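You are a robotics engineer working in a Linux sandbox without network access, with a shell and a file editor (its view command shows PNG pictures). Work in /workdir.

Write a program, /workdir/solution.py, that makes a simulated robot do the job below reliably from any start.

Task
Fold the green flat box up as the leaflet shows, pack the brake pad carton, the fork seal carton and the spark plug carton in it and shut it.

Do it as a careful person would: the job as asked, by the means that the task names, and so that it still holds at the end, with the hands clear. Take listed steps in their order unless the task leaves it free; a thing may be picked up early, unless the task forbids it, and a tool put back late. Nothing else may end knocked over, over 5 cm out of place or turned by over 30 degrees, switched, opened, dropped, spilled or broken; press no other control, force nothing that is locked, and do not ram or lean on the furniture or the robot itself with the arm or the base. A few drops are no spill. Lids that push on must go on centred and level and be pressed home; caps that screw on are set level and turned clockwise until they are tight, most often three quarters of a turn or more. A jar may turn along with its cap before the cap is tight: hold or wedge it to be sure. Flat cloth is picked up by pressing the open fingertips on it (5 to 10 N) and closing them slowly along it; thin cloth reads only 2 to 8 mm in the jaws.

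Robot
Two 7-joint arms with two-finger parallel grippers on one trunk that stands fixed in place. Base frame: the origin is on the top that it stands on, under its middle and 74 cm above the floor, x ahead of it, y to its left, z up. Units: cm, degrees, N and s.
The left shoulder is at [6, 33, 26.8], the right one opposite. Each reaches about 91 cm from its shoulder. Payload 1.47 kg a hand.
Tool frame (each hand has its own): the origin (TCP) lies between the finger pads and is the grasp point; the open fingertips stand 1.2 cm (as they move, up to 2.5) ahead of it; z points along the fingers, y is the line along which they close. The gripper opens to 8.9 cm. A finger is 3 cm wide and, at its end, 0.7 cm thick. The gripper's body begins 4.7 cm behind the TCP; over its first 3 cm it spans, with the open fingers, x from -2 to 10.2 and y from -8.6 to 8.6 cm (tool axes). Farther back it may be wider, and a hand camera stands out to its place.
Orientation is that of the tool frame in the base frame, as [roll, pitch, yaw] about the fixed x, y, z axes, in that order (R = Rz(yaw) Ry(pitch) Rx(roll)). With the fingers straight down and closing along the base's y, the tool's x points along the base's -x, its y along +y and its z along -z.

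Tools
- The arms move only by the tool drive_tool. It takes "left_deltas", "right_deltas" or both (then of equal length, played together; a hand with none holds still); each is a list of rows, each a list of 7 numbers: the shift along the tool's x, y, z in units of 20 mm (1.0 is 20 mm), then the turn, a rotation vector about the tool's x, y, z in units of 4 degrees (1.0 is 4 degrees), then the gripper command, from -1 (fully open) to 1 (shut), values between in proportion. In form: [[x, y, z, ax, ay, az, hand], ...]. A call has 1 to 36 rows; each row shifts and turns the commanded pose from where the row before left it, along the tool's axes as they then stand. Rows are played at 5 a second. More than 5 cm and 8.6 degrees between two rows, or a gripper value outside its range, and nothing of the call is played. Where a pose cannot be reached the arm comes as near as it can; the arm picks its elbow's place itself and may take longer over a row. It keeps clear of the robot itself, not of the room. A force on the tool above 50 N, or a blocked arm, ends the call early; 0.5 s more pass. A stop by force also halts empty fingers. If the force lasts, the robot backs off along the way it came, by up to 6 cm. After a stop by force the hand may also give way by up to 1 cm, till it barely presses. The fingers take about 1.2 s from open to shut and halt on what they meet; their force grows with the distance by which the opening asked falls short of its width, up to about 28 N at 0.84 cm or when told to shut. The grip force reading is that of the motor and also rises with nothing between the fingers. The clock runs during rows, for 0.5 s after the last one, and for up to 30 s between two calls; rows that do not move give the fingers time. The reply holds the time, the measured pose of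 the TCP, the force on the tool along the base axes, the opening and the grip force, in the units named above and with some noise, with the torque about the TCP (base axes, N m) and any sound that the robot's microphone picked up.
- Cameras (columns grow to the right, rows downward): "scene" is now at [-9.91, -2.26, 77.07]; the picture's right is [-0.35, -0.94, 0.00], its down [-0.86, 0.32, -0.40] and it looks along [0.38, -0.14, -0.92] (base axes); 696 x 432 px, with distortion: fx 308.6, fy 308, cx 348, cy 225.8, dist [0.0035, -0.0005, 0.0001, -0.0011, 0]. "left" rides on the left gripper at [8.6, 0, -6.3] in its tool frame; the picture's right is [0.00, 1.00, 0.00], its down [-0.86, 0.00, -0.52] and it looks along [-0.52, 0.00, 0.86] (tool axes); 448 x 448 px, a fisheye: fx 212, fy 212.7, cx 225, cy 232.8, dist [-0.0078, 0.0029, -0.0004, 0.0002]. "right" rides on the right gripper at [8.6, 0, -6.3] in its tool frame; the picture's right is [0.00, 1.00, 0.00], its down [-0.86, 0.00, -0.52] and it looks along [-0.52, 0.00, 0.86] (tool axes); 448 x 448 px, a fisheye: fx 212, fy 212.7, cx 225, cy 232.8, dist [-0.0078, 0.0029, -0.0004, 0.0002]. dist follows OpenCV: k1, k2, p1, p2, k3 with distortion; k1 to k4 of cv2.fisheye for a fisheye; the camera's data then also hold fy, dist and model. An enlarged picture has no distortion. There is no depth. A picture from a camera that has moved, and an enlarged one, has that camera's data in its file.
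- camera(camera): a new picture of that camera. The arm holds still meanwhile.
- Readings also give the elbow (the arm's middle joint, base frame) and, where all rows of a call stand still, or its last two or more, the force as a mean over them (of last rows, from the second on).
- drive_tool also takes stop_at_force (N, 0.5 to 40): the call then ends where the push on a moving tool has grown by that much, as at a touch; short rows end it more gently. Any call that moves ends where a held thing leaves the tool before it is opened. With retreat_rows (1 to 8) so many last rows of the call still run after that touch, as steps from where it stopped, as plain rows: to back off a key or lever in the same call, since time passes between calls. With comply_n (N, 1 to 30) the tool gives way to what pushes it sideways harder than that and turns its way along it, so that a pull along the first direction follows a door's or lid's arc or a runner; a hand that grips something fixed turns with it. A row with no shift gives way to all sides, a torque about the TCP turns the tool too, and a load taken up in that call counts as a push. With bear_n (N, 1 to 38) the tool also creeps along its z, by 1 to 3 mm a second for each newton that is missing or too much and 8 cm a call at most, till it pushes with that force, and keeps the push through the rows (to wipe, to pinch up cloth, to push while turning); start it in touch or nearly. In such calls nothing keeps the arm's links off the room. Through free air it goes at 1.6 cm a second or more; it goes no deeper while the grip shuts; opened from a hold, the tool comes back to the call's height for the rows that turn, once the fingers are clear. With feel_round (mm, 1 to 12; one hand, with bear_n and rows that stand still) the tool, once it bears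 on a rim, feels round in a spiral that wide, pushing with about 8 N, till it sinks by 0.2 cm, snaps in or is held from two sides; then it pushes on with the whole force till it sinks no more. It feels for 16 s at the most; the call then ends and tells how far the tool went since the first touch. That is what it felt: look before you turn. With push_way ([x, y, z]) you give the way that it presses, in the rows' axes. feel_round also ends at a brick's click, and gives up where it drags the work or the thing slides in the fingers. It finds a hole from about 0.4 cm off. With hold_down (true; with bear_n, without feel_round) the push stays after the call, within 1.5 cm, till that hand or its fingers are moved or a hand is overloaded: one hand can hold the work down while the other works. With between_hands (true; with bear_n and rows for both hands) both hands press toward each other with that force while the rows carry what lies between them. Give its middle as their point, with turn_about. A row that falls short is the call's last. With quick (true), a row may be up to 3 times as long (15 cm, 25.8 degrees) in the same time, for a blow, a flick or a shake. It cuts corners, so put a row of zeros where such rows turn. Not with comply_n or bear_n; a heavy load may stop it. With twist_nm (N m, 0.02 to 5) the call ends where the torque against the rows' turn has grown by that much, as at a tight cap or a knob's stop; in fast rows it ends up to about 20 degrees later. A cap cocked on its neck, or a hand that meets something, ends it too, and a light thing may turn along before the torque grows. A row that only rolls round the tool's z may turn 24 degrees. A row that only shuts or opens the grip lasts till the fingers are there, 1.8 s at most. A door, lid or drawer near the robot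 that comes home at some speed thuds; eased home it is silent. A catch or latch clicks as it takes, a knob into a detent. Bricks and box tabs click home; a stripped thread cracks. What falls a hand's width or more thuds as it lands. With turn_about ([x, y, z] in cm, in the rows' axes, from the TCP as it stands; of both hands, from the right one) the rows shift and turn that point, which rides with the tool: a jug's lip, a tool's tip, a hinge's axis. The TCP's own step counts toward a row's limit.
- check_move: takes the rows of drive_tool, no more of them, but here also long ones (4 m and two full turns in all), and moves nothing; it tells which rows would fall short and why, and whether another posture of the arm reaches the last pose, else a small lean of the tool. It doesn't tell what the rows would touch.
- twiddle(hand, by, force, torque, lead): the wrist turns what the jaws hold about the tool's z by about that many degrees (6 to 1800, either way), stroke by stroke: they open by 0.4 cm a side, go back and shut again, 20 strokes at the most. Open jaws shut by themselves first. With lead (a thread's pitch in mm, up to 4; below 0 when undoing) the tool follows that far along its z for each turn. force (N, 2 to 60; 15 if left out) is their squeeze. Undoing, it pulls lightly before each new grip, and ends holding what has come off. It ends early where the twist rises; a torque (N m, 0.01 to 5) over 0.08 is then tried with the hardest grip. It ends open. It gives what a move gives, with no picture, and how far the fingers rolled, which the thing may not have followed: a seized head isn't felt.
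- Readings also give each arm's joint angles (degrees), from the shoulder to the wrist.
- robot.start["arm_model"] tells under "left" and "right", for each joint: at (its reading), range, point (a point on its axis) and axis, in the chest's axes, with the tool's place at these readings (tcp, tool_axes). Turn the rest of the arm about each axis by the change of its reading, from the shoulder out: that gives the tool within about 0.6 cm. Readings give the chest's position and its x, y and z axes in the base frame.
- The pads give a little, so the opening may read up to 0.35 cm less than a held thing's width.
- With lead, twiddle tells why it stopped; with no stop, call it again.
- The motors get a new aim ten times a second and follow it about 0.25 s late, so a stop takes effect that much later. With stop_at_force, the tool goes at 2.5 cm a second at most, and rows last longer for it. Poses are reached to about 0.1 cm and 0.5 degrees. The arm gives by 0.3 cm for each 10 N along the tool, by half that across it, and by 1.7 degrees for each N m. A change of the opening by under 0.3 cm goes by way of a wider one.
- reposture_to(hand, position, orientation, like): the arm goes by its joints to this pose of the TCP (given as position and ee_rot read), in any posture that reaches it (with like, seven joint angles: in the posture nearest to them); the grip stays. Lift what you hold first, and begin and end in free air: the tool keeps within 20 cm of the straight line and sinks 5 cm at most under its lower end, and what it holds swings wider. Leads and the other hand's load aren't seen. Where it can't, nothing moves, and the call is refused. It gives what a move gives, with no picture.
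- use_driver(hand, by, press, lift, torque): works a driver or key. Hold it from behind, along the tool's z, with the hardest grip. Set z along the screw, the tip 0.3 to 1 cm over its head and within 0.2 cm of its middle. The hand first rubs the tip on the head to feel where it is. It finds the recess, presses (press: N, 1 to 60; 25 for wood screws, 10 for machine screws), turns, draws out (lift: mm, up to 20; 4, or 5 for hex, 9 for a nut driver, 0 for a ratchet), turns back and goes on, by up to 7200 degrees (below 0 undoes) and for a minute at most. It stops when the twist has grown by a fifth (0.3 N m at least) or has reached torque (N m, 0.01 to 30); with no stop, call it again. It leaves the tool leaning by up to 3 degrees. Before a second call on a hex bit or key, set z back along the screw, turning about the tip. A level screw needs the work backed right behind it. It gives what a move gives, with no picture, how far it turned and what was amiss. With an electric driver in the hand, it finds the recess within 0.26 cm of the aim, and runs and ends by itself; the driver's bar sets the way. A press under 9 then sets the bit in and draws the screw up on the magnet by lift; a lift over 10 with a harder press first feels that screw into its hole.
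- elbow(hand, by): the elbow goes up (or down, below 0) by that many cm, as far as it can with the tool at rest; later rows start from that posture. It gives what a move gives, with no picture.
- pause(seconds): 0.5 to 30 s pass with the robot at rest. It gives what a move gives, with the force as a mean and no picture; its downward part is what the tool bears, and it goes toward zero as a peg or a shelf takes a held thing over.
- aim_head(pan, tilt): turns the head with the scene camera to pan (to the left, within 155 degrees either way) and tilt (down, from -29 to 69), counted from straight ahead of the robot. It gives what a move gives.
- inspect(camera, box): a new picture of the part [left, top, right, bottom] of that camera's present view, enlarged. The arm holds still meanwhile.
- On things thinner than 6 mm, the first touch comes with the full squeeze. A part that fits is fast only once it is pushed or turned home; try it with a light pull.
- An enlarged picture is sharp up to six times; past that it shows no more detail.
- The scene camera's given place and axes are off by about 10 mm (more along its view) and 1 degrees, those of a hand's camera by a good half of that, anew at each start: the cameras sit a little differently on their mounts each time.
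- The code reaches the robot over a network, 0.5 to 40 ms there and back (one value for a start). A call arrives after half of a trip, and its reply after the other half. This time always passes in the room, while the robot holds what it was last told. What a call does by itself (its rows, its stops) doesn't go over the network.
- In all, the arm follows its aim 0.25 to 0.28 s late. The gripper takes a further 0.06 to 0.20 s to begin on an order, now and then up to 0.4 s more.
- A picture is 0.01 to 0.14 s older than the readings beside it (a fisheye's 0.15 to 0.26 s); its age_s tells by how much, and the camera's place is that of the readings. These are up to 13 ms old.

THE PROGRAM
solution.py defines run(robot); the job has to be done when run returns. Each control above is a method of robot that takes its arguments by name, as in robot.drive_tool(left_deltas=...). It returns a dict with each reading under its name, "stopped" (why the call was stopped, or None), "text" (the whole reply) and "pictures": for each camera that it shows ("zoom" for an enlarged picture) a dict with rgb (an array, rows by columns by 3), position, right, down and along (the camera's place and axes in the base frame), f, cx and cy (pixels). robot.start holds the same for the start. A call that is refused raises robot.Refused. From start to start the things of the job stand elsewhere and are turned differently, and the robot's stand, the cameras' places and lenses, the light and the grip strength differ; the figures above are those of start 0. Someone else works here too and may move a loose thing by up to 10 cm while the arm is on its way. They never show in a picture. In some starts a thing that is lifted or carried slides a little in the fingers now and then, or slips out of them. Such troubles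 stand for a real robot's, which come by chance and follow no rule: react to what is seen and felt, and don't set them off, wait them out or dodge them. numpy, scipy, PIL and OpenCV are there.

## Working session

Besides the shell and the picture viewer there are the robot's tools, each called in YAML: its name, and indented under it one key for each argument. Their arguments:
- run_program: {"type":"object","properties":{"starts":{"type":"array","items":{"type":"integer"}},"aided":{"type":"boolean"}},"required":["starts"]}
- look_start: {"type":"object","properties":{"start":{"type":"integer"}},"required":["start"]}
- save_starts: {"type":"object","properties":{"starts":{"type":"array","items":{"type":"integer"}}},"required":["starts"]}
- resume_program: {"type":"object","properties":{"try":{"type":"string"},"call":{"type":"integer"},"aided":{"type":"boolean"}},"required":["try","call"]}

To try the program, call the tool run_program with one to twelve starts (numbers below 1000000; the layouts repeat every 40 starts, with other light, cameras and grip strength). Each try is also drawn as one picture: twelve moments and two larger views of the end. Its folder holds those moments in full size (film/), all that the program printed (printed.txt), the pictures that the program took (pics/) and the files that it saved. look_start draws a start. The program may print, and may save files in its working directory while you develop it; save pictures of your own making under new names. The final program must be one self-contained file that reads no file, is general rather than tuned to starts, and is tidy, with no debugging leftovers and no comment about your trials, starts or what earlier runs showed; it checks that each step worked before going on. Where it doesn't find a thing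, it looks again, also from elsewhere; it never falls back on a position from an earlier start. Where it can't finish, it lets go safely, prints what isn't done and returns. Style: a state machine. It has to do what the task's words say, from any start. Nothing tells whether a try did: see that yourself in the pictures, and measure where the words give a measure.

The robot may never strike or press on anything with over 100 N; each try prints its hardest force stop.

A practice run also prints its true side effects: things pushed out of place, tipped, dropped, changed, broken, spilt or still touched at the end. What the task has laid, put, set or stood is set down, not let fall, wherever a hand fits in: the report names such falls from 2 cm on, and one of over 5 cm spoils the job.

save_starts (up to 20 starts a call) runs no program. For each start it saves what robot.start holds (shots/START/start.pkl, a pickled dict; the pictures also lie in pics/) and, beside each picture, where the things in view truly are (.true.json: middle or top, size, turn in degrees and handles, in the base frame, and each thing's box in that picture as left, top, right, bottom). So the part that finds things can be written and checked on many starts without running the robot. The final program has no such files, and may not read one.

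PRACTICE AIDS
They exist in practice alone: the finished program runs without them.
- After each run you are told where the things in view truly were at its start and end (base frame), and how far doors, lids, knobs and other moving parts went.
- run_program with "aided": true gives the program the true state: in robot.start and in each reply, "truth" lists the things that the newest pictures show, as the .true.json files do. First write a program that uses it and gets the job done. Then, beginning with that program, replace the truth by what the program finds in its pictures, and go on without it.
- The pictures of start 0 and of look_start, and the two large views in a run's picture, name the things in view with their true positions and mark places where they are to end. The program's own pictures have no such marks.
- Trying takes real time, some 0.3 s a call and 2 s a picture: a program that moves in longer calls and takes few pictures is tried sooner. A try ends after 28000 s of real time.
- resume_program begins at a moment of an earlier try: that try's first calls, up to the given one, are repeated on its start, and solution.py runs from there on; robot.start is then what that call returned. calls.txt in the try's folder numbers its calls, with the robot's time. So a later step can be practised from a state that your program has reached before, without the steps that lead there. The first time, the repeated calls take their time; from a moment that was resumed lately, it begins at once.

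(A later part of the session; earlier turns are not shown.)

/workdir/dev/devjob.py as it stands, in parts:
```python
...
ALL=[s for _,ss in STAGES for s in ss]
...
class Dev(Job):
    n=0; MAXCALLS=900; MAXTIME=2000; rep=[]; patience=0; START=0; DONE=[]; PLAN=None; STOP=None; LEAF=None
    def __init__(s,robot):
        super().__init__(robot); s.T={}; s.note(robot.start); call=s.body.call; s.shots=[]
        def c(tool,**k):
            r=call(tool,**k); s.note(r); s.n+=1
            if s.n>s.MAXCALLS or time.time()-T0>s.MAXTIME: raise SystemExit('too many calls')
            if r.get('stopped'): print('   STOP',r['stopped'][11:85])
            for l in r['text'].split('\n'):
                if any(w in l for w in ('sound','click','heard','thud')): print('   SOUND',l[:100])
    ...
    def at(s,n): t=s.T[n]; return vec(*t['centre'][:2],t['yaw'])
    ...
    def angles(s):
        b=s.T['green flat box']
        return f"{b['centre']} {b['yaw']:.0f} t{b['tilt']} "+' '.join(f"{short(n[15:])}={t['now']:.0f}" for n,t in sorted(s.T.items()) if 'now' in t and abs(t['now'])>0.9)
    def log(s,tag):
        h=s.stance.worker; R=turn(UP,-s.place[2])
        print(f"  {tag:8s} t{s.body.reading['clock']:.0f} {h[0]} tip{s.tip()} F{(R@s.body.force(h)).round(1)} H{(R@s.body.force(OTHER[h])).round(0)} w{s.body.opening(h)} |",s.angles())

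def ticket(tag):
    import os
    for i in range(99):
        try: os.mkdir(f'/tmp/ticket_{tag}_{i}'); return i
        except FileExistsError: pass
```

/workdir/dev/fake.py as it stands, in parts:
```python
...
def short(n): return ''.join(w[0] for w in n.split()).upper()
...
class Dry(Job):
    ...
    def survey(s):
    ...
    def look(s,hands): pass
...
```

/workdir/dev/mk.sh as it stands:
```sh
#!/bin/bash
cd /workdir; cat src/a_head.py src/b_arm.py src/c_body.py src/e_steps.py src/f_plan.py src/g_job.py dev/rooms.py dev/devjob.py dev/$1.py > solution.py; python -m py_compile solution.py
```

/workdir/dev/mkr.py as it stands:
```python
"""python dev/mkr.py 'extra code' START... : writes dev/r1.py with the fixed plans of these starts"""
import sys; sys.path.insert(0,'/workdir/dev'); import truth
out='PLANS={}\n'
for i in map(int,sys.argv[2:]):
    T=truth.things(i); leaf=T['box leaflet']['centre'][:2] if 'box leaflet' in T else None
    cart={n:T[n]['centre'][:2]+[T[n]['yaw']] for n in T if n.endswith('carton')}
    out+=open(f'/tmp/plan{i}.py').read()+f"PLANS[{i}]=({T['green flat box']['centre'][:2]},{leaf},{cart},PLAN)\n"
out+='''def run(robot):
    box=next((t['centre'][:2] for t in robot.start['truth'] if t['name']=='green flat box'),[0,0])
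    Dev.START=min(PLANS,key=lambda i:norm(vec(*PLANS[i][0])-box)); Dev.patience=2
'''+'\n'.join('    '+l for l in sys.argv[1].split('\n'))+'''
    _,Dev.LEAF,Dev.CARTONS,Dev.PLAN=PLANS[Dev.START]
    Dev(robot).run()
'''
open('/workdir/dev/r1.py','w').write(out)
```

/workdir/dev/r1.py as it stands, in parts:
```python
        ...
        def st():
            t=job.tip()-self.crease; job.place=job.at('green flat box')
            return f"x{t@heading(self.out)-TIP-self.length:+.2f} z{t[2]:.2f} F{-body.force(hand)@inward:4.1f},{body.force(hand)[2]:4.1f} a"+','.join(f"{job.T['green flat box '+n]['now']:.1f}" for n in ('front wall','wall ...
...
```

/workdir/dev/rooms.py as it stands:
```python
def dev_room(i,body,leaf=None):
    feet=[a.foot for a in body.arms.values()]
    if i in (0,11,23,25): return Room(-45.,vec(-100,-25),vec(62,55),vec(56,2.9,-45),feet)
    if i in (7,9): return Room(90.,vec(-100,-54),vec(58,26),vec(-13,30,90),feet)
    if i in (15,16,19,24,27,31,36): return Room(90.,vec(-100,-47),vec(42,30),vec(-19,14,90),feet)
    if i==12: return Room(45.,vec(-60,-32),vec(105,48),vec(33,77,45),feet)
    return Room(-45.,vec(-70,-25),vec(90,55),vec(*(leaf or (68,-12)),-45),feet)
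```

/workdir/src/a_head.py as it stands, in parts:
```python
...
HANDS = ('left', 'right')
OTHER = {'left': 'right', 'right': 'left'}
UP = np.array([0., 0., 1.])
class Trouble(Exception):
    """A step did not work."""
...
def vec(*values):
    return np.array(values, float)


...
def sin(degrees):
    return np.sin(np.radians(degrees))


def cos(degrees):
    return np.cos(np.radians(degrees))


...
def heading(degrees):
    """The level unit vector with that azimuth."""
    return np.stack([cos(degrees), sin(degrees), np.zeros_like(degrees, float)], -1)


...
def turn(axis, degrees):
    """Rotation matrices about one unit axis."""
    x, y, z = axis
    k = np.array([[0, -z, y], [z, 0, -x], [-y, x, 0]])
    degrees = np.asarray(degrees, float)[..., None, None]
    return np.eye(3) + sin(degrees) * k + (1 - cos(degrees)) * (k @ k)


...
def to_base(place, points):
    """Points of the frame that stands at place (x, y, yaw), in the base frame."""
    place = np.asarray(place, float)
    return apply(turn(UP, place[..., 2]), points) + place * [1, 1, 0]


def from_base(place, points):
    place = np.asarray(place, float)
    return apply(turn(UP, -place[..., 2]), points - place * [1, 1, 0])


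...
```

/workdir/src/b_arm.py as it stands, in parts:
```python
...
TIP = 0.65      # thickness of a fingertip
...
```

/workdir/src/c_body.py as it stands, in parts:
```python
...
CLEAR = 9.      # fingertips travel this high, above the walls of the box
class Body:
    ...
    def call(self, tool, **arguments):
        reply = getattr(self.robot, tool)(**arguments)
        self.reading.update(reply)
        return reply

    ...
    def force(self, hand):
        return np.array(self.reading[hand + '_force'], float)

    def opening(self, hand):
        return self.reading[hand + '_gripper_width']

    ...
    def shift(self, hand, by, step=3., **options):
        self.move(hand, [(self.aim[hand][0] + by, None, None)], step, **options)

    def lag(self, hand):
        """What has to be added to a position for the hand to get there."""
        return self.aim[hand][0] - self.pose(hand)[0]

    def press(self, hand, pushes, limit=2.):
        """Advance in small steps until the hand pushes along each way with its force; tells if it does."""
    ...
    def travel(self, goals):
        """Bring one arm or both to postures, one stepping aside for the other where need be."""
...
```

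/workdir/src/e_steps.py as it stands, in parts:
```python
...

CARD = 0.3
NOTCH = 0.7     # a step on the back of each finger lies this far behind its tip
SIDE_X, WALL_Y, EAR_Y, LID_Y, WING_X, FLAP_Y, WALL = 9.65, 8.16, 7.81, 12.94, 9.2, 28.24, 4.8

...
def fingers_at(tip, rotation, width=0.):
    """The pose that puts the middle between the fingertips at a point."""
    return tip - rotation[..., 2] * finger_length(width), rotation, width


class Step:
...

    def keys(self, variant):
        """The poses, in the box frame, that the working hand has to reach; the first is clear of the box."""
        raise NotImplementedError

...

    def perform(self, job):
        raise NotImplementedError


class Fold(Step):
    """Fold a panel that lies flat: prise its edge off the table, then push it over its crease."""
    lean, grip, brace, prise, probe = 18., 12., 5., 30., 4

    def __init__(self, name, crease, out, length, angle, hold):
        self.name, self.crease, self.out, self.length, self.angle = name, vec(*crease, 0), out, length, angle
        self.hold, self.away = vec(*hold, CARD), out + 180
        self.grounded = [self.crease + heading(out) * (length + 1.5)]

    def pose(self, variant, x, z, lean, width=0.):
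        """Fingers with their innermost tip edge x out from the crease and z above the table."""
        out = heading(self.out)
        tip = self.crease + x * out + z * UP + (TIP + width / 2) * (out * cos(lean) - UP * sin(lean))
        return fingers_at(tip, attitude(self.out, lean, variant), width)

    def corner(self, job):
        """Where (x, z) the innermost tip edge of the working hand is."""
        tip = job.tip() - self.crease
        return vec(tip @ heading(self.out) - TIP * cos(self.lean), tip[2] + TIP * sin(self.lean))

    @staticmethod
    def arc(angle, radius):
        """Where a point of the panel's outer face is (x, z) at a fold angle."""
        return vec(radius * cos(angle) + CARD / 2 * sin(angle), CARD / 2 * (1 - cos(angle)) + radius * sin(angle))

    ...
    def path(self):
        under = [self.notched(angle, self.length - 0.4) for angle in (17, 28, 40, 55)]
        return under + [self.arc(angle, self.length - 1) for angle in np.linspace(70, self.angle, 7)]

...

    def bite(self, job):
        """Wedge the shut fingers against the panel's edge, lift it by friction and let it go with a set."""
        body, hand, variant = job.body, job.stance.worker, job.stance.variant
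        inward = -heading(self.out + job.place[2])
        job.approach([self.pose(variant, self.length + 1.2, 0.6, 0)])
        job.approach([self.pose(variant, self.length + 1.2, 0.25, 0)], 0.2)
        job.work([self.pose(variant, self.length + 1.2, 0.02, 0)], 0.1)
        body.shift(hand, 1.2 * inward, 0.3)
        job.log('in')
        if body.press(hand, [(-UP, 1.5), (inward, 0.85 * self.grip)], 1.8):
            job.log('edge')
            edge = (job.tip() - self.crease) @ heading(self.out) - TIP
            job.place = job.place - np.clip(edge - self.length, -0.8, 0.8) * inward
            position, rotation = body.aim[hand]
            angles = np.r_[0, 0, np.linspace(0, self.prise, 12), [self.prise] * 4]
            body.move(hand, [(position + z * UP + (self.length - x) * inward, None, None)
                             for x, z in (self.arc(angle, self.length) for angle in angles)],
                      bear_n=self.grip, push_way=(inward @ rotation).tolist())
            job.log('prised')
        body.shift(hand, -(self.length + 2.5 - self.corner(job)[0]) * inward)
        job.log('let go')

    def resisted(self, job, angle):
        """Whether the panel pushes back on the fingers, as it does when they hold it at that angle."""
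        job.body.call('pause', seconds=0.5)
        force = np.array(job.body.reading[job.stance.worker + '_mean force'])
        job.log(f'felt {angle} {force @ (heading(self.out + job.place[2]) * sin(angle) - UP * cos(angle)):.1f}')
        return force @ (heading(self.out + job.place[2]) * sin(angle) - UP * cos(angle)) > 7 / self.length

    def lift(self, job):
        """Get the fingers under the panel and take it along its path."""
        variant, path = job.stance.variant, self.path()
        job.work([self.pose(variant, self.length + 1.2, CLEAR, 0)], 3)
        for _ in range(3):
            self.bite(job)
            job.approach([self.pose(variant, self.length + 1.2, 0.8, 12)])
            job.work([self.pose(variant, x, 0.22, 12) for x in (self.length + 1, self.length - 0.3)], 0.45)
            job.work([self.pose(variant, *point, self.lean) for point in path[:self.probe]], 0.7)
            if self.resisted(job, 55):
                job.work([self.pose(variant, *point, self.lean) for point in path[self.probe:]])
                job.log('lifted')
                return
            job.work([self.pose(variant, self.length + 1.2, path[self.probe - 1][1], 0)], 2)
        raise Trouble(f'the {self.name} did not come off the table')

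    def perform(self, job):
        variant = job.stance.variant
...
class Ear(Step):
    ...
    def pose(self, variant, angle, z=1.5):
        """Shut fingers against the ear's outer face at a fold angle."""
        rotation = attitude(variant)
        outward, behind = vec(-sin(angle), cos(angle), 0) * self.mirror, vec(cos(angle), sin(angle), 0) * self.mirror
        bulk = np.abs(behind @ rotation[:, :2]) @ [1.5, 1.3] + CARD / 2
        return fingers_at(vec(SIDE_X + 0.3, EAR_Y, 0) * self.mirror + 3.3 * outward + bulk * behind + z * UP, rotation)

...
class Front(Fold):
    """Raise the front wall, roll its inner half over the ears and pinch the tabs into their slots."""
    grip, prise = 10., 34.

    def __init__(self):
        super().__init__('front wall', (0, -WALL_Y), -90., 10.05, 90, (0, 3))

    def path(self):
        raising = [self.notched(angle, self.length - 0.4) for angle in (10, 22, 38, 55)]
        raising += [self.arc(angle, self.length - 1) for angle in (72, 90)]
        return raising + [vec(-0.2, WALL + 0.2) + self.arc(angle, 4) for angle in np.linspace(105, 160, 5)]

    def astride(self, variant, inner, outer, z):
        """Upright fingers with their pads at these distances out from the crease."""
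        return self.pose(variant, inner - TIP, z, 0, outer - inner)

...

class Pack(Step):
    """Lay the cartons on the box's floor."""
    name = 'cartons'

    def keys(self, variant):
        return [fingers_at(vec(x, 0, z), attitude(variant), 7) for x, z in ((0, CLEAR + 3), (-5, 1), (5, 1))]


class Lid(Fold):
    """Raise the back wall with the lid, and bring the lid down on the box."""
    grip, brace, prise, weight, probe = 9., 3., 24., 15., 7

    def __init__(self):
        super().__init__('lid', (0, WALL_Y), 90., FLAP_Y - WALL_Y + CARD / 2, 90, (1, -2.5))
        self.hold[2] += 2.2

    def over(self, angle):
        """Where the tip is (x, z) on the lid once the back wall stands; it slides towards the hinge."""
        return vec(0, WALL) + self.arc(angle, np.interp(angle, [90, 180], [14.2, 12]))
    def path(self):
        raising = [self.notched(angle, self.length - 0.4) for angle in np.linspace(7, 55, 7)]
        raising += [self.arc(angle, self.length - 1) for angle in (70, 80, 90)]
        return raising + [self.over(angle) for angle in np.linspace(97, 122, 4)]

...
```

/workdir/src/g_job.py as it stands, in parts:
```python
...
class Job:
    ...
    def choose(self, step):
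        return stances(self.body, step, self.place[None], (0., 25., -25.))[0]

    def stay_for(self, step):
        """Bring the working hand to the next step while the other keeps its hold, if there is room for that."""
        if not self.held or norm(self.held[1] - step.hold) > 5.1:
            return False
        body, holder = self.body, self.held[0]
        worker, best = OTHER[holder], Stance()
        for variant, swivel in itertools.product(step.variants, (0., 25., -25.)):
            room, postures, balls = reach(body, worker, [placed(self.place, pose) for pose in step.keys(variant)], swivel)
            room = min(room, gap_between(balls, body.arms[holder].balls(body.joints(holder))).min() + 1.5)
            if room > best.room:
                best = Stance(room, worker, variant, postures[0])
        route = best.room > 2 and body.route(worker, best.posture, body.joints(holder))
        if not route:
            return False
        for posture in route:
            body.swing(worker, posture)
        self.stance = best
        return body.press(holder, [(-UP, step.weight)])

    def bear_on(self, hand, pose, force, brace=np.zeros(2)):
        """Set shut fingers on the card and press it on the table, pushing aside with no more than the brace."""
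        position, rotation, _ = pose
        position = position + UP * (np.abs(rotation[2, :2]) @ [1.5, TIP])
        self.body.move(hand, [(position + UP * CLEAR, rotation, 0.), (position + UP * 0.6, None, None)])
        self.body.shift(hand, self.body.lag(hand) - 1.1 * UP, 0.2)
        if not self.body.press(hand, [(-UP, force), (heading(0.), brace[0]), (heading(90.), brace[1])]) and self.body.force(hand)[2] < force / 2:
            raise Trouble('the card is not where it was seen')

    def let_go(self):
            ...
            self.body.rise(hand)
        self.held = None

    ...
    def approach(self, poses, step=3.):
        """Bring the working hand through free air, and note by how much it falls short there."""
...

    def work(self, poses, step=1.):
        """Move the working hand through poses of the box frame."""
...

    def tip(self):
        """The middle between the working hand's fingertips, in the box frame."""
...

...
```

```bash
cd /workdir; export OMP_NUM_THREADS=1 OPENBLAS_NUM_THREADS=1
python - <<'EOF'
p='src/e_steps.py'; s=open(p).read()
a=s.index("    def bite(self, job):"); b=s.index("    def resisted(")
s=s[:a]+'''    def bite(self, job):
        """Wedge the shut fingers against the panel's edge and lift it by friction; tells if they kept it."""
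        body, hand, variant = job.body, job.stance.worker, job.stance.variant
        inward = -heading(self.out + job.place[2])
        job.approach([self.pose(variant, self.length + 1.2, 0.5, 0)])
        job.work([self.pose(variant, self.length + 1.2, -0.2, 0)], 0.15)
        body.press(hand, [(-UP, 3)])
        body.shift(hand, 1.2 * inward, 0.4)
        if not body.press(hand, [(-UP, 3), (inward, self.grip)], 1.8):
            return False
        job.log('edge')
        job.place = job.place - np.clip(self.corner(job)[0] + 0.1 - self.length, -1, 1) * inward
        for last, angle in zip(self.prise, self.prise[1:]):
            x, z = self.arc(angle, self.length) - self.arc(last, self.length)
            if job.MODE == 'plain':
                more = np.clip((self.grip + body.force(hand) @ inward) / 14, -0.2, 0.4)
                body.shift(hand, z * UP + (more + 0.1 - x) * inward, 0.3)
            else:
                body.shift(hand, z * UP - x * inward, 0.3, bear_n=self.grip, push_way=(inward @ body.aim[hand][1]).tolist())
            job.log(f'up {angle}')
            if -body.force(hand) @ inward < 2:
                return False
        return True

'''+s[b:]
a=s.index("    def lift(self, job):"); b=s.index("    def perform(self, job):\n        variant = job.stance.variant\n        self.lift(job)")
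s=s[:a]+'''    def lift(self, job):
        """Take the panel off the table and along its path."""
        body, hand, variant, path = job.body, job.stance.worker, job.stance.variant, self.path()
        job.work([self.pose(variant, self.length + 1.2, CLEAR, 0)], 3)
        for _ in range(3):
            if self.bite(job):
                if job.MODE != 'plain':
                    job.slack = body.lag(hand) + body.force(hand) / [14, 14, 33]
                job.work([self.pose(variant, *point, self.lean) for point in path[:self.probe]], 0.7)
                if self.resisted(job, 55):
                    job.work([self.pose(variant, *point, self.lean) for point in path[self.probe:]])
                    job.log('lifted')
                    return
            job.work([self.pose(variant, x, self.corner(job)[1] + 0.5, 0) for x in (self.length + 1.5,)], 2)
        raise Trouble(f'the {self.name} did not come off the table')

'''+s[b:]
s=s.replace("lean, grip, brace, prise, probe = 18., 12., 5., 30., 4","lean, grip, brace, prise, probe = 18., 11., 5., (0, 8, 16, 24, 33), 2")
s=s.replace("for angle in (17, 28, 40, 55)]","for angle in (45, 55)]")
s=s.replace("grip, prise = 10., 34.","grip, prise = 9., (0, 5, 11, 18, 26, 34)")
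s=s.replace("for angle in (10, 22, 38, 55)]","for angle in (44, 55)]")
s=s.replace("grip, brace, prise, weight, probe = 9., 3., 24., 15., 7","grip, brace, prise, probe = 7., 3., (0, 3, 7, 12, 18, 25, 32), 3")
s=s.replace("np.linspace(7, 55, 7)]","(40, 48, 55)]")
s=s.replace('''        tip = job.tip() - self.crease
        return vec(tip @ heading(self.out) - TIP * cos(self.lean), tip[2] + TIP * sin(self.lean))''','''        tip = job.tip() - self.crease
        lean = np.degrees(np.arccos(-job.body.pose(job.stance.worker)[1][2, 2].clip(-1, 1)))
        return vec(tip @ heading(self.out) - TIP * cos(lean), tip[2] + TIP * sin(lean))''')
open(p,'w').write(s)
p='src/g_job.py'; s=open(p).read()
s=s.replace("        return body.press(holder, [(-UP, step.weight)])\n","        return self.weigh(holder, step.weight, -step.brace * heading(self.place[2] + step.away))\n")
s=s.replace('''        if not self.body.press(hand, [(-UP, force), (heading(0.), brace[0]), (heading(90.), brace[1])]) and self.body.force(hand)[2] < force / 2:
            raise Trouble('the card is not where it was seen')
''','''        if not self.weigh(hand, force, brace):
            raise Trouble('the card is not where it was seen')

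    def weigh(self, hand, force, brace):
        self.body.press(hand, [(-UP, force), (heading(0.), brace[0]), (heading(90.), brace[1])])
        return self.body.force(hand)[2] > 0.7 * force
''')
open(p,'w').write(s)
EOF
cat > dev/b3.py <<'EOF'
def run(robot):
    j=Dev(robot); Dev.MAXTIME=700; Dev.START=0; Dev.PLAN=[1]; j.survey()
    Dev.MODE=('plain','bear')[ticket('b3')%2]; print(Dev.MODE)
    def log(tag):
        h=j.stance.worker; R=turn(UP,-j.place[2]-step.out)
        print(f"{tag}:{(R@j.body.force(h))[[0,2]].round(0)} a{j.T['green flat box '+step.name]['now']:.0f}",end=' | ')
    j.log=log
    for n in ('LS','RS','LLW','RLW'):
        step=next(x for x in ALL if short(x.name)==n); print('\n',n,end=' ')
        try:
            j.let_go(); j.place=j.at('green flat box'); j.stance=st=j.choose(step); holder=OTHER[st.worker]
            j.body.travel({holder:st.hold_posture,st.worker:st.posture}); j.look(HANDS)
            j.bear_on(holder,fingers_at(to_base(j.place,step.hold),st.hold),step.weight,-step.brace*heading(j.place[2]+step.away)); j.held=holder,step.hold; j.slack=np.zeros(3)
            step.perform(j)
        except Trouble as e: print('trouble',str(e)[:60])
    j.let_go()
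EOF
dev/mk.sh b3
```

```text
(no output)
```

run_program:
  starts: [0,40,80,120]
  aided: true

```text
start 0: the program ran to its end; ended at 177 s after 129 calls; force stops 0; side effects: none; picture: runs/050_start0/film.png
truly, at the start (base frame, cm): green flat box middle [25.7, -28.0, 0.2], turned -58.0 degrees; brake pad carton middle [20.3, -5.2, 1.1], turned -177.0 degrees; green flat box inside top [25.8, -27.9, 0.3], turned -58.0 degrees; fork seal carton middle [21.6, 7.3, 1.0], turned 25.0 degrees; spark plug carton middle [7.7, -10.0, 1.2], turned -66.0 degrees; box leaflet middle [56.0, 2.9, 13.3], turned -45.0 degrees; green flat box left lid wing middle [37.5, -7.4, 0.2], turned to 0.0 degrees (shut 90.0, open 0.0); green flat box lid middle [43.1, -17.0, 0.2], turned to 0.0 degrees (shut 90.0, open 0.0); green flat box left back ear middle [28.1, -12.2, 0.2], turned to 0.0 degrees (shut 90.0, open 0.0); green flat box lid flap middle [51.2, -11.8, 0.2], turned to 0.0 degrees (shut 90.0, open 0.0); green flat box back wall middle [34.6, -22.3, 0.2], turned to -0.0 degrees (shut 90.0, open 0.0); green flat box right side middle [32.1, -38.2, 0.2], turned to 0.0 degrees (shut 90.0, open 0.0); green flat box right back ear middle [41.0, -32.5, 0.2], turned to 0.0 degrees (shut 90.0, open 0.0); green flat box right lid wing middle [49.3, -26.1, 0.2], turned to 0.0 degrees (shut 90.0, open 0.0); green flat box left side middle [19.2, -17.8, 0.2], turned to 0.0 degrees (shut 90.0, open 0.0); green flat box right front ear middle [23.0, -43.9, 0.2], turned to -0.0 degrees (shut 90.0, open 0.0)
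truly, at the end (base frame, cm): green flat box middle [25.9, -28.6, 0.2], turned -58.0 degrees; brake pad carton middle [20.3, -5.2, 1.1], turned -177.0 degrees; green flat box inside top [26.0, -28.5, 0.3], turned -58.0 degrees; fork seal carton middle [21.6, 7.3, 1.0], turned 25.0 degrees; spark plug carton middle [7.7, -10.0, 1.2], turned -66.0 degrees; green flat box right lid wing middle [48.4, -25.0, 2.0], turned to 94.2 degrees (shut 90.0, open 0.0); green flat box lid middle [43.3, -17.5, 0.2], turned to 0.1 degrees (shut 90.0, open 0.0); green flat box left lid wing middle [37.7, -8.1, 0.5], turned to 10.1 degrees (shut 90.0, open 0.0); green flat box right back ear middle [40.2, -31.6, 2.5], turned to -7.3 degrees (shut 90.0, open 0.0); green flat box left back ear middle [29.3, -14.3, 2.5], turned to -5.8 degrees (shut 90.0, open 0.0); green flat box lid flap middle [51.4, -12.4, 0.2], turned to 0.3 degrees (shut 90.0, open 0.0); green flat box back wall middle [34.8, -22.9, 0.2], turned to -0.1 degrees (shut 90.0, open 0.0); box leaflet middle [56.0, 2.9, 13.3], turned -45.0 degrees; green flat box left side middle [20.6, -20.2, 2.6], turned to 83.8 degrees (shut 90.0, open 0.0); green flat box right side middle [31.2, -36.9, 2.6], turned to 84.2 degrees (shut 90.0, open 0.0); green flat box left front ear middle [11.1, -25.0, 2.4], turned to -20.5 degrees (shut 90.0, open 0.0)
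truly, parts that move: green flat box left lid wing turns from 90 (shut) to 0 (open) degrees: 0 at the start, 0 to 29.5 on the way, 10.1 at the end; green flat box lid turns from 90 (shut) to 0 (open) degrees: 0 at the start, -0.1 to 0.2 on the way, 0.1 at the end; green flat box left back ear turns from 90 (shut) to 0 (open) degrees: 0 at the start, -18.7 to 0 on the way, -5.8 at the end; green flat box lid flap turns from 90 (shut) to 0 (open) degrees: 0 at the start, 0 to 0.4 on the way, 0.3 at the end; green flat box back wall turns from 90 (shut) to 0 (open) degrees: -0 at the start, -0.2 to 0.1 on the way, -0.1 at the end; green flat box right side turns from 90 (shut) to 0 (open) degrees: 0 at the start, 0 to 143.4 on the way, 84.2 at the end; green flat box right back ear turns from 90 (shut) to 0 (open) degrees: 0 at the start, -20.3 to 0 on the way, -7.3 at the end; green flat box right lid wing turns from 90 (shut) to 0 (open) degrees: 0 at the start, 0 to 159.1 on the way, 94.2 at the end
plain

 LS edge:[11.  3.] a0 | up 8:[10. -1.] a5 | up 16:[12. -1.] a12 | up 24:[12.  0.] a20 | up 33:[0. 0.] a6 | edge:[11.  2.] a6 | up 8:[8. 1.] a13 | up 16:[11.  1.] a20 | up 24:[10.  1.] a30 | up 33:[11.  3.] a41 | felt 55 7.0:[12.  6.] a44 | lifted:[5. 6.] a138 | felt 147 7.4:[2. 7.] a143 | left:[-1. -0.] a84 | 
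 RS edge:[10.  2.] a0 | up 8:[12. -1.] a6 | up 16:[12. -1.] a15 | up 24:[12. -0.] a24 | up 33:[13.  2.] a31 | felt 55 5.9:[10.  5.] a47 | lifted:[6. 6.] a138 | felt 147 9.4:[2. 9.] a143 | left:[ 0. -0.] a84 | 
 LLW edge:[10.  4.] a0 | up 8:[10. -0.] a3 | up 16:[10. -1.] a11 | up 24:[12. -1.] a18 | up 33:[14.  2.] a30 | felt 55 10.5:[16.  3.] a28 | lifted:[ 1. -1.] a10 | felt 160 -0.1:[ 0. -0.] a10 | trouble the left lid wing got away from the fingers

 RLW edge:[11.  4.] a0 | up 8:[13. -1.] a6 | up 16:[13. -2.] a14 | up 24:[11. -0.] a21 | up 33:[12.  1.] a31 | felt 55 6.7:[10.  3.] a39 | lifted:[1. 3.] a153 | felt 160 3.5:[2. 3.] a159 | left:[ 0. -1.] a94 |

start 40: the program ran to its end; ended at 220 s after 190 calls; force stops 0; side effects: none; picture: runs/050_start40/film.png
truly, at the start (base frame, cm): green flat box middle [25.7, -28.0, 0.2], turned -58.0 degrees; brake pad carton middle [20.3, -5.2, 1.1], turned -177.0 degrees; green flat box inside top [25.8, -27.9, 0.3], turned -58.0 degrees; fork seal carton middle [21.6, 7.3, 1.0], turned 25.0 degrees; spark plug carton middle [7.7, -10.0, 1.2], turned -66.0 degrees; green flat box right side middle [32.1, -38.2, 0.2], turned to 0.0 degrees (shut 90.0, open 0.0); green flat box right front ear middle [23.0, -43.9, 0.2], turned to -0.0 degrees (shut 90.0, open 0.0); box leaflet middle [56.0, 2.9, 13.3], turned -45.0 degrees; green flat box left lid wing middle [37.5, -7.4, 0.2], turned to 0.0 degrees (shut 90.0, open 0.0); green flat box right back ear middle [41.0, -32.5, 0.2], turned to 0.0 degrees (shut 90.0, open 0.0); green flat box front wall middle [16.7, -33.6, 0.2], turned to -0.0 degrees (shut 90.0, open 0.0); green flat box left back ear middle [28.1, -12.2, 0.2], turned to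 0.0 degrees (shut 90.0, open 0.0); green flat box lid middle [43.1, -17.0, 0.2], turned to 0.0 degrees (shut 90.0, open 0.0); green flat box wall top middle [14.4, -35.1, 0.2], turned to -0.0 degrees (shut 90.0, open 0.0); green flat box lid flap middle [51.2, -11.8, 0.2], turned to 0.0 degrees (shut 90.0, open 0.0); green flat box inner wall middle [12.1, -36.5, 0.2], turned to 0.0 degrees (shut 90.0, open 0.0)
truly, at the end (base frame, cm): green flat box middle [25.5, -27.8, 0.2], turned -57.0 degrees; brake pad carton middle [20.3, -5.2, 1.1], turned -177.0 degrees; green flat box inside top [25.7, -27.7, 0.3], turned -57.0 degrees; fork seal carton middle [21.6, 7.3, 1.0], turned 25.0 degrees; spark plug carton middle [7.7, -10.0, 1.2], turned -66.0 degrees; green flat box lid middle [42.8, -16.6, 0.2], turned to 0.0 degrees (shut 90.0, open 0.0); green flat box right lid wing middle [49.1, -25.7, 0.5], turned to 10.0 degrees (shut 90.0, open 0.0); green flat box left lid wing middle [37.1, -7.2, 0.5], turned to 10.8 degrees (shut 90.0, open 0.0); green flat box lid flap middle [50.9, -11.4, 0.2], turned to 0.1 degrees (shut 90.0, open 0.0); green flat box left back ear middle [28.9, -13.6, 2.5], turned to -0.9 degrees (shut 90.0, open 0.0); green flat box back wall middle [34.4, -22.1, 0.2], turned to -0.0 degrees (shut 90.0, open 0.0); green flat box right back ear middle [40.9, -32.2, 0.6], turned to 0.0 degrees (shut 90.0, open 0.0); box leaflet middle [56.0, 2.9, 13.3], turned -45.0 degrees; green flat box left side middle [20.0, -19.3, 2.5], turned to 79.7 degrees (shut 90.0, open 0.0); green flat box right side middle [32.0, -37.9, 0.6], turned to 10.7 degrees (shut 90.0, open 0.0); green flat box left front ear middle [10.7, -24.4, 2.4], turned to -16.2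 degrees (shut 90.0, open 0.0)
truly, parts that move: green flat box right side turns from 90 (shut) to 0 (open) degrees: 0 at the start, 0 to 30.1 on the way, 10.7 at the end; green flat box right front ear turns from 90 (shut) to 0 (open) degrees: -0 at the start, -0 to -0 on the way, 0 at the end; green flat box left lid wing turns from 90 (shut) to 0 (open) degrees: 0 at the start, 0 to 31.1 on the way, 10.8 at the end; green flat box right back ear turns from 90 (shut) to 0 (open) degrees: 0 at the start, 0 to 0.1 on the way, 0 at the end; green flat box front wall turns from 90 (shut) to 0 (open) degrees: -0 at the start, -0 to -0 on the way, 0 at the end; green flat box left back ear turns from 90 (shut) to 0 (open) degrees: 0 at the start, -3.3 to 0 on the way, -0.9 at the end; green flat box lid turns from 90 (shut) to 0 (open) degrees: 0 at the start, 0 to 0.1 on the way, 0 at the end; green flat box wall top turns from 90 (shut) to 0 (open) degrees: -0 at the start, -0 to -0 on the way, -0 at the end
bear

 LS edge:[11.  2.] a0 | up 8:[10. -1.] a6 | up 16:[11. -2.] a13 | up 24:[ 9. -2.] a22 | up 33:[10.  1.] a32 | felt 55 -0.1:[ 0. -0.] a10 | edge:[11.  2.] a10 | up 8:[10.  0.] a16 | up 16:[8. 0.] a24 | up 24:[11.  1.] a33 | up 33:[ 6. -1.] a44 | felt 55 5.4:[7. 2.] a39 | lifted:[2. 5.] a131 | felt 147 6.7:[1. 6.] a136 | left:[-0.  0.] a80 | 
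 RS edge:[11.  3.] a0 | up 8:[10. -1.] a6 | up 16:[10. -2.] a14 | up 24:[ 9. -1.] a22 | up 33:[ 9. -1.] a30 | felt 55 0.0:[-0.  0.] a9 | edge:[12.  2.] a12 | up 8:[10.  1.] a19 | up 16:[8. 0.] a27 | up 24:[-0.  1.] a9 | edge:[10.  2.] a9 | up 8:[9. 1.] a16 | up 16:[9. 1.] a24 | up 24:[9. 1.] a30 | up 33:[-0.  0.] a11 | trouble the right side did not come off the table

 LLW edge:[13.  4.] a0 | up 8:[10. -0.] a4 | up 16:[ 9. -2.] a11 | up 24:[11. -2.] a18 | up 33:[10.  0.] a30 | felt 55 -0.0:[-1.  0.] a9 | edge:[10.  5.] a9 | up 8:[9. 1.] a14 | up 16:[9. 0.] a22 | up 24:[ 9. -0.] a30 | up 33:[-1. -0.] a10 | edge:[10.  4.] a10 | up 8:[8. 1.] a15 | up 16:[ 8. -1.] a24 | up 24:[9. 0.] a31 | up 33:[-0. -0.] a11 | trouble the left lid wing did not come off the table

 RLW edge:[11.  3.] a0 | up 8:[12. -0.] a6 | up 16:[11. -2.] a14 | up 24:[11. -1.] a22 | up 33:[-1.  0.] a8 | edge:[10.  4.] a8 | up 8:[10.  2.] a14 | up 16:[10.  0.] a22 | up 24:[ 9. -0.] a30 | up 33:[ 0. -0.] a9 | edge:[12.  2.] a10 | up 8:[10.  1.] a16 | up 16:[8. 0.] a24 | up 24:[9. 0.] a30 | up 33:[-0. -0.] a10 | trouble the right lid wing did not come off the table

start 80: the program ran to its end; ended at 188 s after 164 calls; force stops 1, the hardest at 50 N; side effects: none; picture: runs/050_start80/film.png
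truly, at the start (base frame, cm): green flat box middle [25.7, -28.0, 0.2], turned -58.0 degrees; brake pad carton middle [20.3, -5.2, 1.1], turned -177.0 degrees; green flat box inside top [25.8, -27.9, 0.3], turned -58.0 degrees; fork seal carton middle [21.6, 7.3, 1.0], turned 25.0 degrees; spark plug carton middle [7.7, -10.0, 1.2], turned -66.0 degrees; green flat box right side middle [32.1, -38.2, 0.2], turned to 0.0 degrees (shut 90.0, open 0.0); green flat box right back ear middle [41.0, -32.5, 0.2], turned to 0.0 degrees (shut 90.0, open 0.0); box leaflet middle [56.0, 2.9, 13.3], turned -45.0 degrees; green flat box left lid wing middle [37.5, -7.4, 0.2], turned to 0.0 degrees (shut 90.0, open 0.0); green flat box right front ear middle [23.0, -43.9, 0.2], turned to -0.0 degrees (shut 90.0, open 0.0); green flat box right lid wing middle [49.3, -26.1, 0.2], turned to 0.0 degrees (shut 90.0, open 0.0); green flat box left back ear middle [28.1, -12.2, 0.2], turned to 0.0 degrees (shut 90.0, open 0.0); green flat box lid middle [43.1, -17.0, 0.2], turned to 0.0 degrees (shut 90.0, open 0.0); green flat box lid flap middle [51.2, -11.8, 0.2], turned to 0.0 degrees (shut 90.0, open 0.0); green flat box back wall middle [34.6, -22.3, 0.2], turned to -0.0 degrees (shut 90.0, open 0.0); green flat box front wall middle [16.7, -33.6, 0.2], turned to -0.0 degrees (shut 90.0, open 0.0)
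truly, at the end (base frame, cm): green flat box middle [25.9, -28.5, 0.2], turned -57.0 degrees; brake pad carton middle [20.3, -5.2, 1.1], turned -177.0 degrees; green flat box inside top [26.1, -28.4, 0.3], turned -57.0 degrees; fork seal carton middle [21.6, 7.3, 1.0], turned 25.0 degrees; spark plug carton middle [7.7, -10.0, 1.2], turned -66.0 degrees; green flat box left lid wing middle [38.7, -9.5, 2.0], turned to 92.3 degrees (shut 90.0, open 0.0); green flat box lid middle [43.3, -17.4, 0.2], turned to 0.0 degrees (shut 90.0, open 0.0); green flat box right lid wing middle [49.5, -26.5, 0.2], turned to 0.0 degrees (shut 90.0, open 0.0); green flat box lid flap middle [51.4, -12.2, 0.2], turned to 0.1 degrees (shut 90.0, open 0.0); green flat box back wall middle [34.9, -22.8, 0.2], turned to -0.0 degrees (shut 90.0, open 0.0); green flat box right back ear middle [41.3, -33.0, 0.5], turned to 0.1 degrees (shut 90.0, open 0.0); green flat box left back ear middle [28.4, -12.7, 0.6], turned to 0.1 degrees (shut 90.0, open 0.0); box leaflet middle [56.0, 2.9, 13.3], turned -45.0 degrees; green flat box left side middle [19.5, -18.3, 0.6], turned to 9.6 degrees (shut 90.0, open 0.0); green flat box right side middle [32.4, -38.6, 0.5], turned to 7.3 degrees (shut 90.0, open 0.0); green flat box front wall middle [17.0, -34.2, 0.2], turned to 0.0 degrees (shut 90.0, open 0.0)
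truly, parts that move: green flat box right side turns from 90 (shut) to 0 (open) degrees: 0 at the start, 0 to 22.3 on the way, 7.3 at the end; green flat box right back ear turns from 90 (shut) to 0 (open) degrees: 0 at the start, 0 to 0.1 on the way, 0.1 at the end; green flat box left lid wing turns from 90 (shut) to 0 (open) degrees: 0 at the start, 0 to 156.2 on the way, 92.3 at the end; green flat box right front ear turns from 90 (shut) to 0 (open) degrees: -0 at the start, -0 to 0.1 on the way, 0.1 at the end; green flat box right lid wing turns from 90 (shut) to 0 (open) degrees: 0 at the start, -0.1 to 0.3 on the way, 0 at the end; green flat box left back ear turns from 90 (shut) to 0 (open) degrees: 0 at the start, 0 to 0.1 on the way, 0.1 at the end; green flat box lid turns from 90 (shut) to 0 (open) degrees: 0 at the start, -0.1 to 0.1 on the way, 0 at the end; green flat box lid flap turns from 90 (shut) to 0 (open) degrees: 0 at the start, 0 to 0.1 on the way, 0.1 at the end
bear

 LS edge:[9. 3.] a0 | up 8:[10. -0.] a5 | up 16:[11. -2.] a13 | up 24:[10. -0.] a21 | up 33:[10.  0.] a31 |    STOP row 3 (right hand): the force on the tool passed its limit at 50 N (the re
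trouble stopped in row 3 (right hand): the force on the tool passed 

 RS edge:[11.  2.] a0 | up 8:[10. -1.] a6 | up 16:[ 9. -2.] a15 | up 24:[ 9. -0.] a22 | up 33:[-0.  0.] a7 | trouble the right side did not come off the table

 LLW edge:[10.  1.] a0 | up 8:[ 9. -0.] a6 | up 16:[ 9. -1.] a13 | up 24:[1. 0.] a0 | edge:[9. 2.] a0 | up 8:[ 9. -0.] a5 | up 16:[11. -1.] a12 | up 24:[10. -2.] a19 | up 33:[0. 0.] a7 | edge:[10.  4.] a7 | up 8:[8. 1.] a11 | up 16:[10.  0.] a19 | up 24:[ 7. -1.] a27 | up 33:[9. 0.] a38 | felt 55 5.1:[5. 0.] a45 | lifted:[1. 5.] a146 | felt 160 4.1:[-0.  3.] a156 | left:[0. 0.] a92 | 
 RLW edge:[10.  4.] a0 | up 8:[-1.  1.] a-0 | edge:[10.  3.] a0 | up 8:[1. 1.] a-0 | trouble the right lid wing did not come off the table

start 120: the program ran to its end; ended at 184 s after 132 calls; force stops 0; side effects: none; picture: runs/050_start120/film.png
truly, at the start (base frame, cm): green flat box middle [25.7, -28.0, 0.2], turned -58.0 degrees; brake pad carton middle [20.3, -5.2, 1.1], turned -177.0 degrees; green flat box inside top [25.8, -27.9, 0.3], turned -58.0 degrees; fork seal carton middle [21.6, 7.3, 1.0], turned 25.0 degrees; spark plug carton middle [7.7, -10.0, 1.2], turned -66.0 degrees; box leaflet middle [56.0, 2.9, 13.3], turned -45.0 degrees; green flat box right back ear middle [41.0, -32.5, 0.2], turned to 0.0 degrees (shut 90.0, open 0.0); green flat box right side middle [32.1, -38.2, 0.2], turned to 0.0 degrees (shut 90.0, open 0.0); green flat box lid flap middle [51.2, -11.8, 0.2], turned to 0.0 degrees (shut 90.0, open 0.0); green flat box left lid wing middle [37.5, -7.4, 0.2], turned to 0.0 degrees (shut 90.0, open 0.0); green flat box lid middle [43.1, -17.0, 0.2], turned to 0.0 degrees (shut 90.0,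 open 0.0); green flat box right front ear middle [23.0, -43.9, 0.2], turned to -0.0 degrees (shut 90.0, open 0.0); green flat box right lid wing middle [49.3, -26.1, 0.2], turned to 0.0 degrees (shut 90.0, open 0.0); green flat box back wall middle [34.6, -22.3, 0.2], turned to -0.0 degrees (shut 90.0, open 0.0); green flat box left back ear middle [28.1, -12.2, 0.2], turned to 0.0 degrees (shut 90.0, open 0.0); green flat box front wall middle [16.7, -33.6, 0.2], turned to -0.0 degrees (shut 90.0, open 0.0)
truly, at the end (base frame, cm): green flat box middle [25.7, -28.4, 0.2], turned -58.0 degrees; brake pad carton middle [20.3, -5.2, 1.1], turned -177.0 degrees; green flat box inside top [25.8, -28.4, 0.3], turned -58.0 degrees; fork seal carton middle [21.6, 7.3, 1.0], turned 25.0 degrees; spark plug carton middle [7.7, -10.0, 1.2], turned -66.0 degrees; green flat box right lid wing middle [48.2, -25.0, 2.0], turned to 95.7 degrees (shut 90.0, open 0.0); green flat box lid middle [43.2, -17.5, 0.2], turned to 0.1 degrees (shut 90.0, open 0.0); green flat box left lid wing middle [37.6, -8.0, 0.5], turned to 12.0 degrees (shut 90.0, open 0.0); green flat box right back ear middle [40.0, -31.5, 2.5], turned to -7.1 degrees (shut 90.0, open 0.0); green flat box left back ear middle [29.2, -14.3, 2.5], turned to -1.0 degrees (shut 90.0, open 0.0); green flat box lid flap middle [51.3, -12.4, 0.2], turned to 0.5 degrees (shut 90.0, open 0.0); green flat box back wall middle [34.7, -22.8, 0.2], turned to -0.1 degrees (shut 90.0, open 0.0); box leaflet middle [56.0, 2.9, 13.3], turned -45.0 degrees; green flat box left side middle [20.3, -19.9, 2.5], turned to 79.7 degrees (shut 90.0, open 0.0); green flat box right side middle [30.9, -36.8, 2.6], turned to 84.2 degrees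 (shut 90.0, open 0.0); green flat box left front ear middle [10.9, -24.8, 2.4], turned to -16.9 degrees (shut 90.0, open 0.0)
truly, parts that move: green flat box right back ear turns from 90 (shut) to 0 (open) degrees: 0 at the start, -20.4 to 0.1 on the way, -7.1 at the end; green flat box right side turns from 90 (shut) to 0 (open) degrees: 0 at the start, 0 to 143.5 on the way, 84.2 at the end; green flat box lid flap turns from 90 (shut) to 0 (open) degrees: 0 at the start, 0 to 0.6 on the way, 0.5 at the end; green flat box left lid wing turns from 90 (shut) to 0 (open) degrees: 0 at the start, 0 to 32 on the way, 12 at the end; green flat box lid turns from 90 (shut) to 0 (open) degrees: 0 at the start, -0.1 to 0.2 on the way, 0.1 at the end; green flat box right front ear turns from 90 (shut) to 0 (open) degrees: -0 at the start, -20.5 to 0.1 on the way, -7.1 at the end; green flat box right lid wing turns from 90 (shut) to 0 (open) degrees: 0 at the start, 0 to 161.4 on the way, 95.7 at the end; green flat box back wall turns from 90 (shut) to 0 (open) degrees: -0 at the start, -0.3 to 0.1 on the way, -0.1 at the end
plain

 LS edge:[12.  4.] a0 | up 8:[10. -1.] a4 | up 16:[13. -0.] a10 | up 24:[12. -1.] a20 | up 33:[13.  1.] a30 | felt 55 0.3:[0. 0.] a10 | edge:[12.  4.] a9 | up 8:[8. 1.] a15 | up 16:[12.  3.] a23 | up 24:[12.  3.] a31 | up 33:[8. 2.] a44 | felt 55 5.9:[9. 2.] a38 | lifted:[3. 6.] a134 | felt 147 6.6:[1. 6.] a136 | left:[-0. -0.] a80 | 
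 RS edge:[10.  3.] a0 | up 8:[12. -0.] a6 | up 16:[11. -0.] a14 | up 24:[12.  1.] a24 | up 33:[12.  2.] a34 | felt 55 6.3:[12.  4.] a44 | lifted:[5. 8.] a137 | felt 147 9.4:[5. 8.] a144 | left:[-0. -0.] a84 | 
 LLW edge:[11.  4.] a0 | up 8:[10. -1.] a4 | up 16:[11. -2.] a11 | up 24:[11. -2.] a20 | up 33:[14.  2.] a31 | felt 55 9.2:[14.  2.] a32 | lifted:[1. 0.] a12 | felt 160 -0.1:[-0. -1.] a12 | trouble the left lid wing got away from the fingers

 RLW edge:[10.  2.] a0 | up 8:[12. -1.] a7 | up 16:[13. -2.] a14 | up 24:[12. -1.] a22 | up 33:[11.  1.] a33 | felt 55 7.1:[11.  4.] a41 | lifted:[2. 4.] a154 | felt 160 4.1:[1. 4.] a161 | left:[-0. -1.] a96 |
```

```bash
cd /workdir; export OMP_NUM_THREADS=1 OPENBLAS_NUM_THREADS=1
python - <<'EOF'
p='src/e_steps.py'; s=open(p).read()
a=s.index("    def bite(self, job):"); b=s.index("    def resisted(")
s=s[:a]+'''    def bite(self, job):
        """Wedge the shut fingers against the panel's edge and lift it by friction; tells if far enough for a set."""
        body, hand, variant = job.body, job.stance.worker, job.stance.variant
        inward = -heading(self.out + job.place[2])
        job.approach([self.pose(variant, self.length + 1.2, 0.5, 0)])
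        job.work([self.pose(variant, self.length + 1.2, -0.2, 0)], 0.15)
        body.press(hand, [(-UP, 3)])
        body.shift(hand, 1.2 * inward, 0.4)
        if not body.press(hand, [(-UP, 3), (inward, self.grip)], 1.8):
            return False
        job.log('edge')
        job.place = job.place - np.clip(self.corner(job)[0] + 0.1 - self.length, -1, 1) * inward
        for last, angle in zip(self.prise, self.prise[1:]):
            x, z = self.arc(angle, self.length) - self.arc(last, self.length)
            more = np.clip((self.grip + body.force(hand) @ inward) / STIFFNESS, -0.2, 0.4)
            body.shift(hand, z * UP + (more + 0.1 - x) * inward, 0.3)
            if -body.force(hand) @ inward < 2:
                job.log(f'lost {angle}')
                return last > 14
        job.log('prised')
        return True

'''+s[b:]
a=s.index("    def lift(self, job):"); b=s.index("    def perform(self, job):\n        variant = job.stance.variant\n        self.lift(job)")
s=s[:a]+'''    def lift(self, job):
        """Get the fingers under the panel and take it along its path."""
        variant, path = job.stance.variant, self.path()
        job.work([self.pose(variant, self.length + 1.2, CLEAR, 0)], 3)
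        for _ in range(3):
            bitten = self.bite(job)
            job.work([self.pose(variant, self.length + 1.5, self.corner(job)[1] + 0.3, 0)])
            if not bitten:
                continue
            job.approach([self.pose(variant, self.length + 1.2, 0.8, 12)])
            job.log('set')
            job.work([self.pose(variant, x, 0.22, 12) for x in (self.length + 1, self.length - 0.4)], 0.3)
            job.work([self.pose(variant, *point, self.lean) for point in path[:self.probe]], 0.7)
            if self.resisted(job, 55):
                job.work([self.pose(variant, *point, self.lean) for point in path[self.probe:]])
                job.log('lifted')
                return
            job.work([self.pose(variant, self.length + 1.2, path[self.probe - 1][1], 0)], 2)
        raise Trouble(f'the {self.name} did not come off the table')

'''+s[b:]
s=s.replace("(0, 8, 16, 24, 33), 2","(0, 8, 16, 24, 33), 4")
s=s.replace("for angle in (45, 55)]","for angle in (17, 28, 40, 55)]")
s=s.replace("for angle in (44, 55)]","for angle in (10, 22, 38, 55)]")
s=s.replace("(0, 3, 7, 12, 18, 25, 32), 3","(0, 3, 7, 12, 18, 25), 7")
s=s.replace("for angle in (40, 48, 55)]","for angle in np.linspace(7, 55, 7)]")
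s=s.replace("CARD = 0.3\n","CARD = 0.3\nSTIFFNESS = 14.     # of an arm across its tool, in N/cm\n")
a=s.index("    def keys(self, variant):\n        return super().keys(variant) + [self.astride"); b=s.index("class Pack(Step)")
s=s[:a]+'''    def tucking(self, variant, angle):
        """Shut fingers that draw the inner wall down, from inside the box."""
        lean = np.interp(angle, [160, 200, 260], [18, 0, -18])
        x, z = vec(-0.68, WALL) + self.arc(angle, 3.4) - 2 * TIP * vec(cos(lean), -sin(lean))
        return self.pose(variant, x, z, lean)

    def keys(self, variant):
        return super().keys(variant) + [self.tucking(variant, 270), self.astride(variant, -6, 0.3, 2.6)]

    def perform(self, job):
        body, hand, variant = job.body, job.stance.worker, job.stance.variant
        out = heading(self.out + job.place[2])
        self.lift(job)
        for angle in (180, 200, 220, 240, 255, 270):
            job.work([self.tucking(variant, angle)], 0.6)
            job.log(f'tuck {angle}')
        for force in (10, 14):
            body.press(hand, [(out, force)], 1.)
            job.log(f'push {force}')
        body.call('pause', seconds=4)
        job.work([self.tucking(variant, angle) for angle in (240, 210, 180)] + [self.pose(variant, -4.5, CLEAR + 1, 0)])
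        job.log('released')
        body.call('camera', camera=hand)
        job.approach([self.astride(variant, -3, 4.2, CLEAR + 1)])
        for inner, outer, z in ((-3, 4.2, 2.8), (-6, 0.3, 2.8), (-4.7, 0.3, 2.6), (-4.2, 0.3, 1.7), (-3.5, 0.3, 0.9),
                                (-2.5, 0.3, 0.8), (-1.5, 0.3, 0.8), (-0.35, -0.35, 0.8)):
            job.work([self.astride(variant, inner, outer, z)], 0.4 if inner != -3 else 1.5)
            job.log(f'{inner} {outer} {z}')
        body.call('pause', seconds=2)
        job.log('pinched')
        job.work([self.astride(variant, -1.9, 1.2, 1.2)])
        job.log('opened')
        job.work([self.astride(variant, -1.9, 1.2, CLEAR)], 3)
        job.log('left')


'''+s[b:]
open(p,'w').write(s)
p='dev/devjob.py'; s=open(p).read()
s=s.replace('''        return f"{b['centre']} {b['yaw']:.0f} t{b['tilt']} "+''','''        return f"d{from_base(s.place,vec(*b['centre']))[:2].round(1)} t{b['tilt']} "+''')
s=s.replace("if 'now' in t and abs(t['now'])>0.9)","if 'now' in t and abs(t['now']-s.last.get(n,0))>1.5 and not s.last.update({n:t['now']}))")
s=s.replace("    n=0; MAXCALLS","    last={}; n=0; MAXCALLS")
s=s.replace("tip{s.tip()} F{(R@s.body.force(h)).round(1)} H","tip{s.tip().round(1)} F{(R@s.body.force(h)).round(0)} H")
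s=s.replace('''        print(f"  {tag:8s} t''','''        print(re.sub(r'\\.(?=[ \\]])| +(?= )|(?<=\\[) ','',f"  {tag:8s} t''').replace('''w{s.body.opening(h)} |",s.angles())''','''w{s.body.opening(h):.1f} | "+s.angles()))''')
open(p,'w').write(s)
EOF
grep -n "def log(" -A3 dev/devjob.py
python dev/mkr.py "Dev.DONE='RS RFE RBE'.split(); Dev.STOP='FW'
Dev.best_grip_=Dev.best_grip" 8; dev/mk.sh r1
```

```text
61:    def log(s,tag):
62-        h=s.stance.worker; R=turn(UP,-s.place[2])
63-        print(re.sub(r'\.(?=[ \]])| +(?= )|(?<=\[) ','',f"  {tag:8s} t{s.body.reading['clock']:.0f} {h[0]} tip{s.tip().round(1)} F{(R@s.body.force(h)).round(0)} H{(R@s.body.force(OTHER[h])).round(0)} w{s.body.opening(h):.1f} | "+s.angles()))
64-
```

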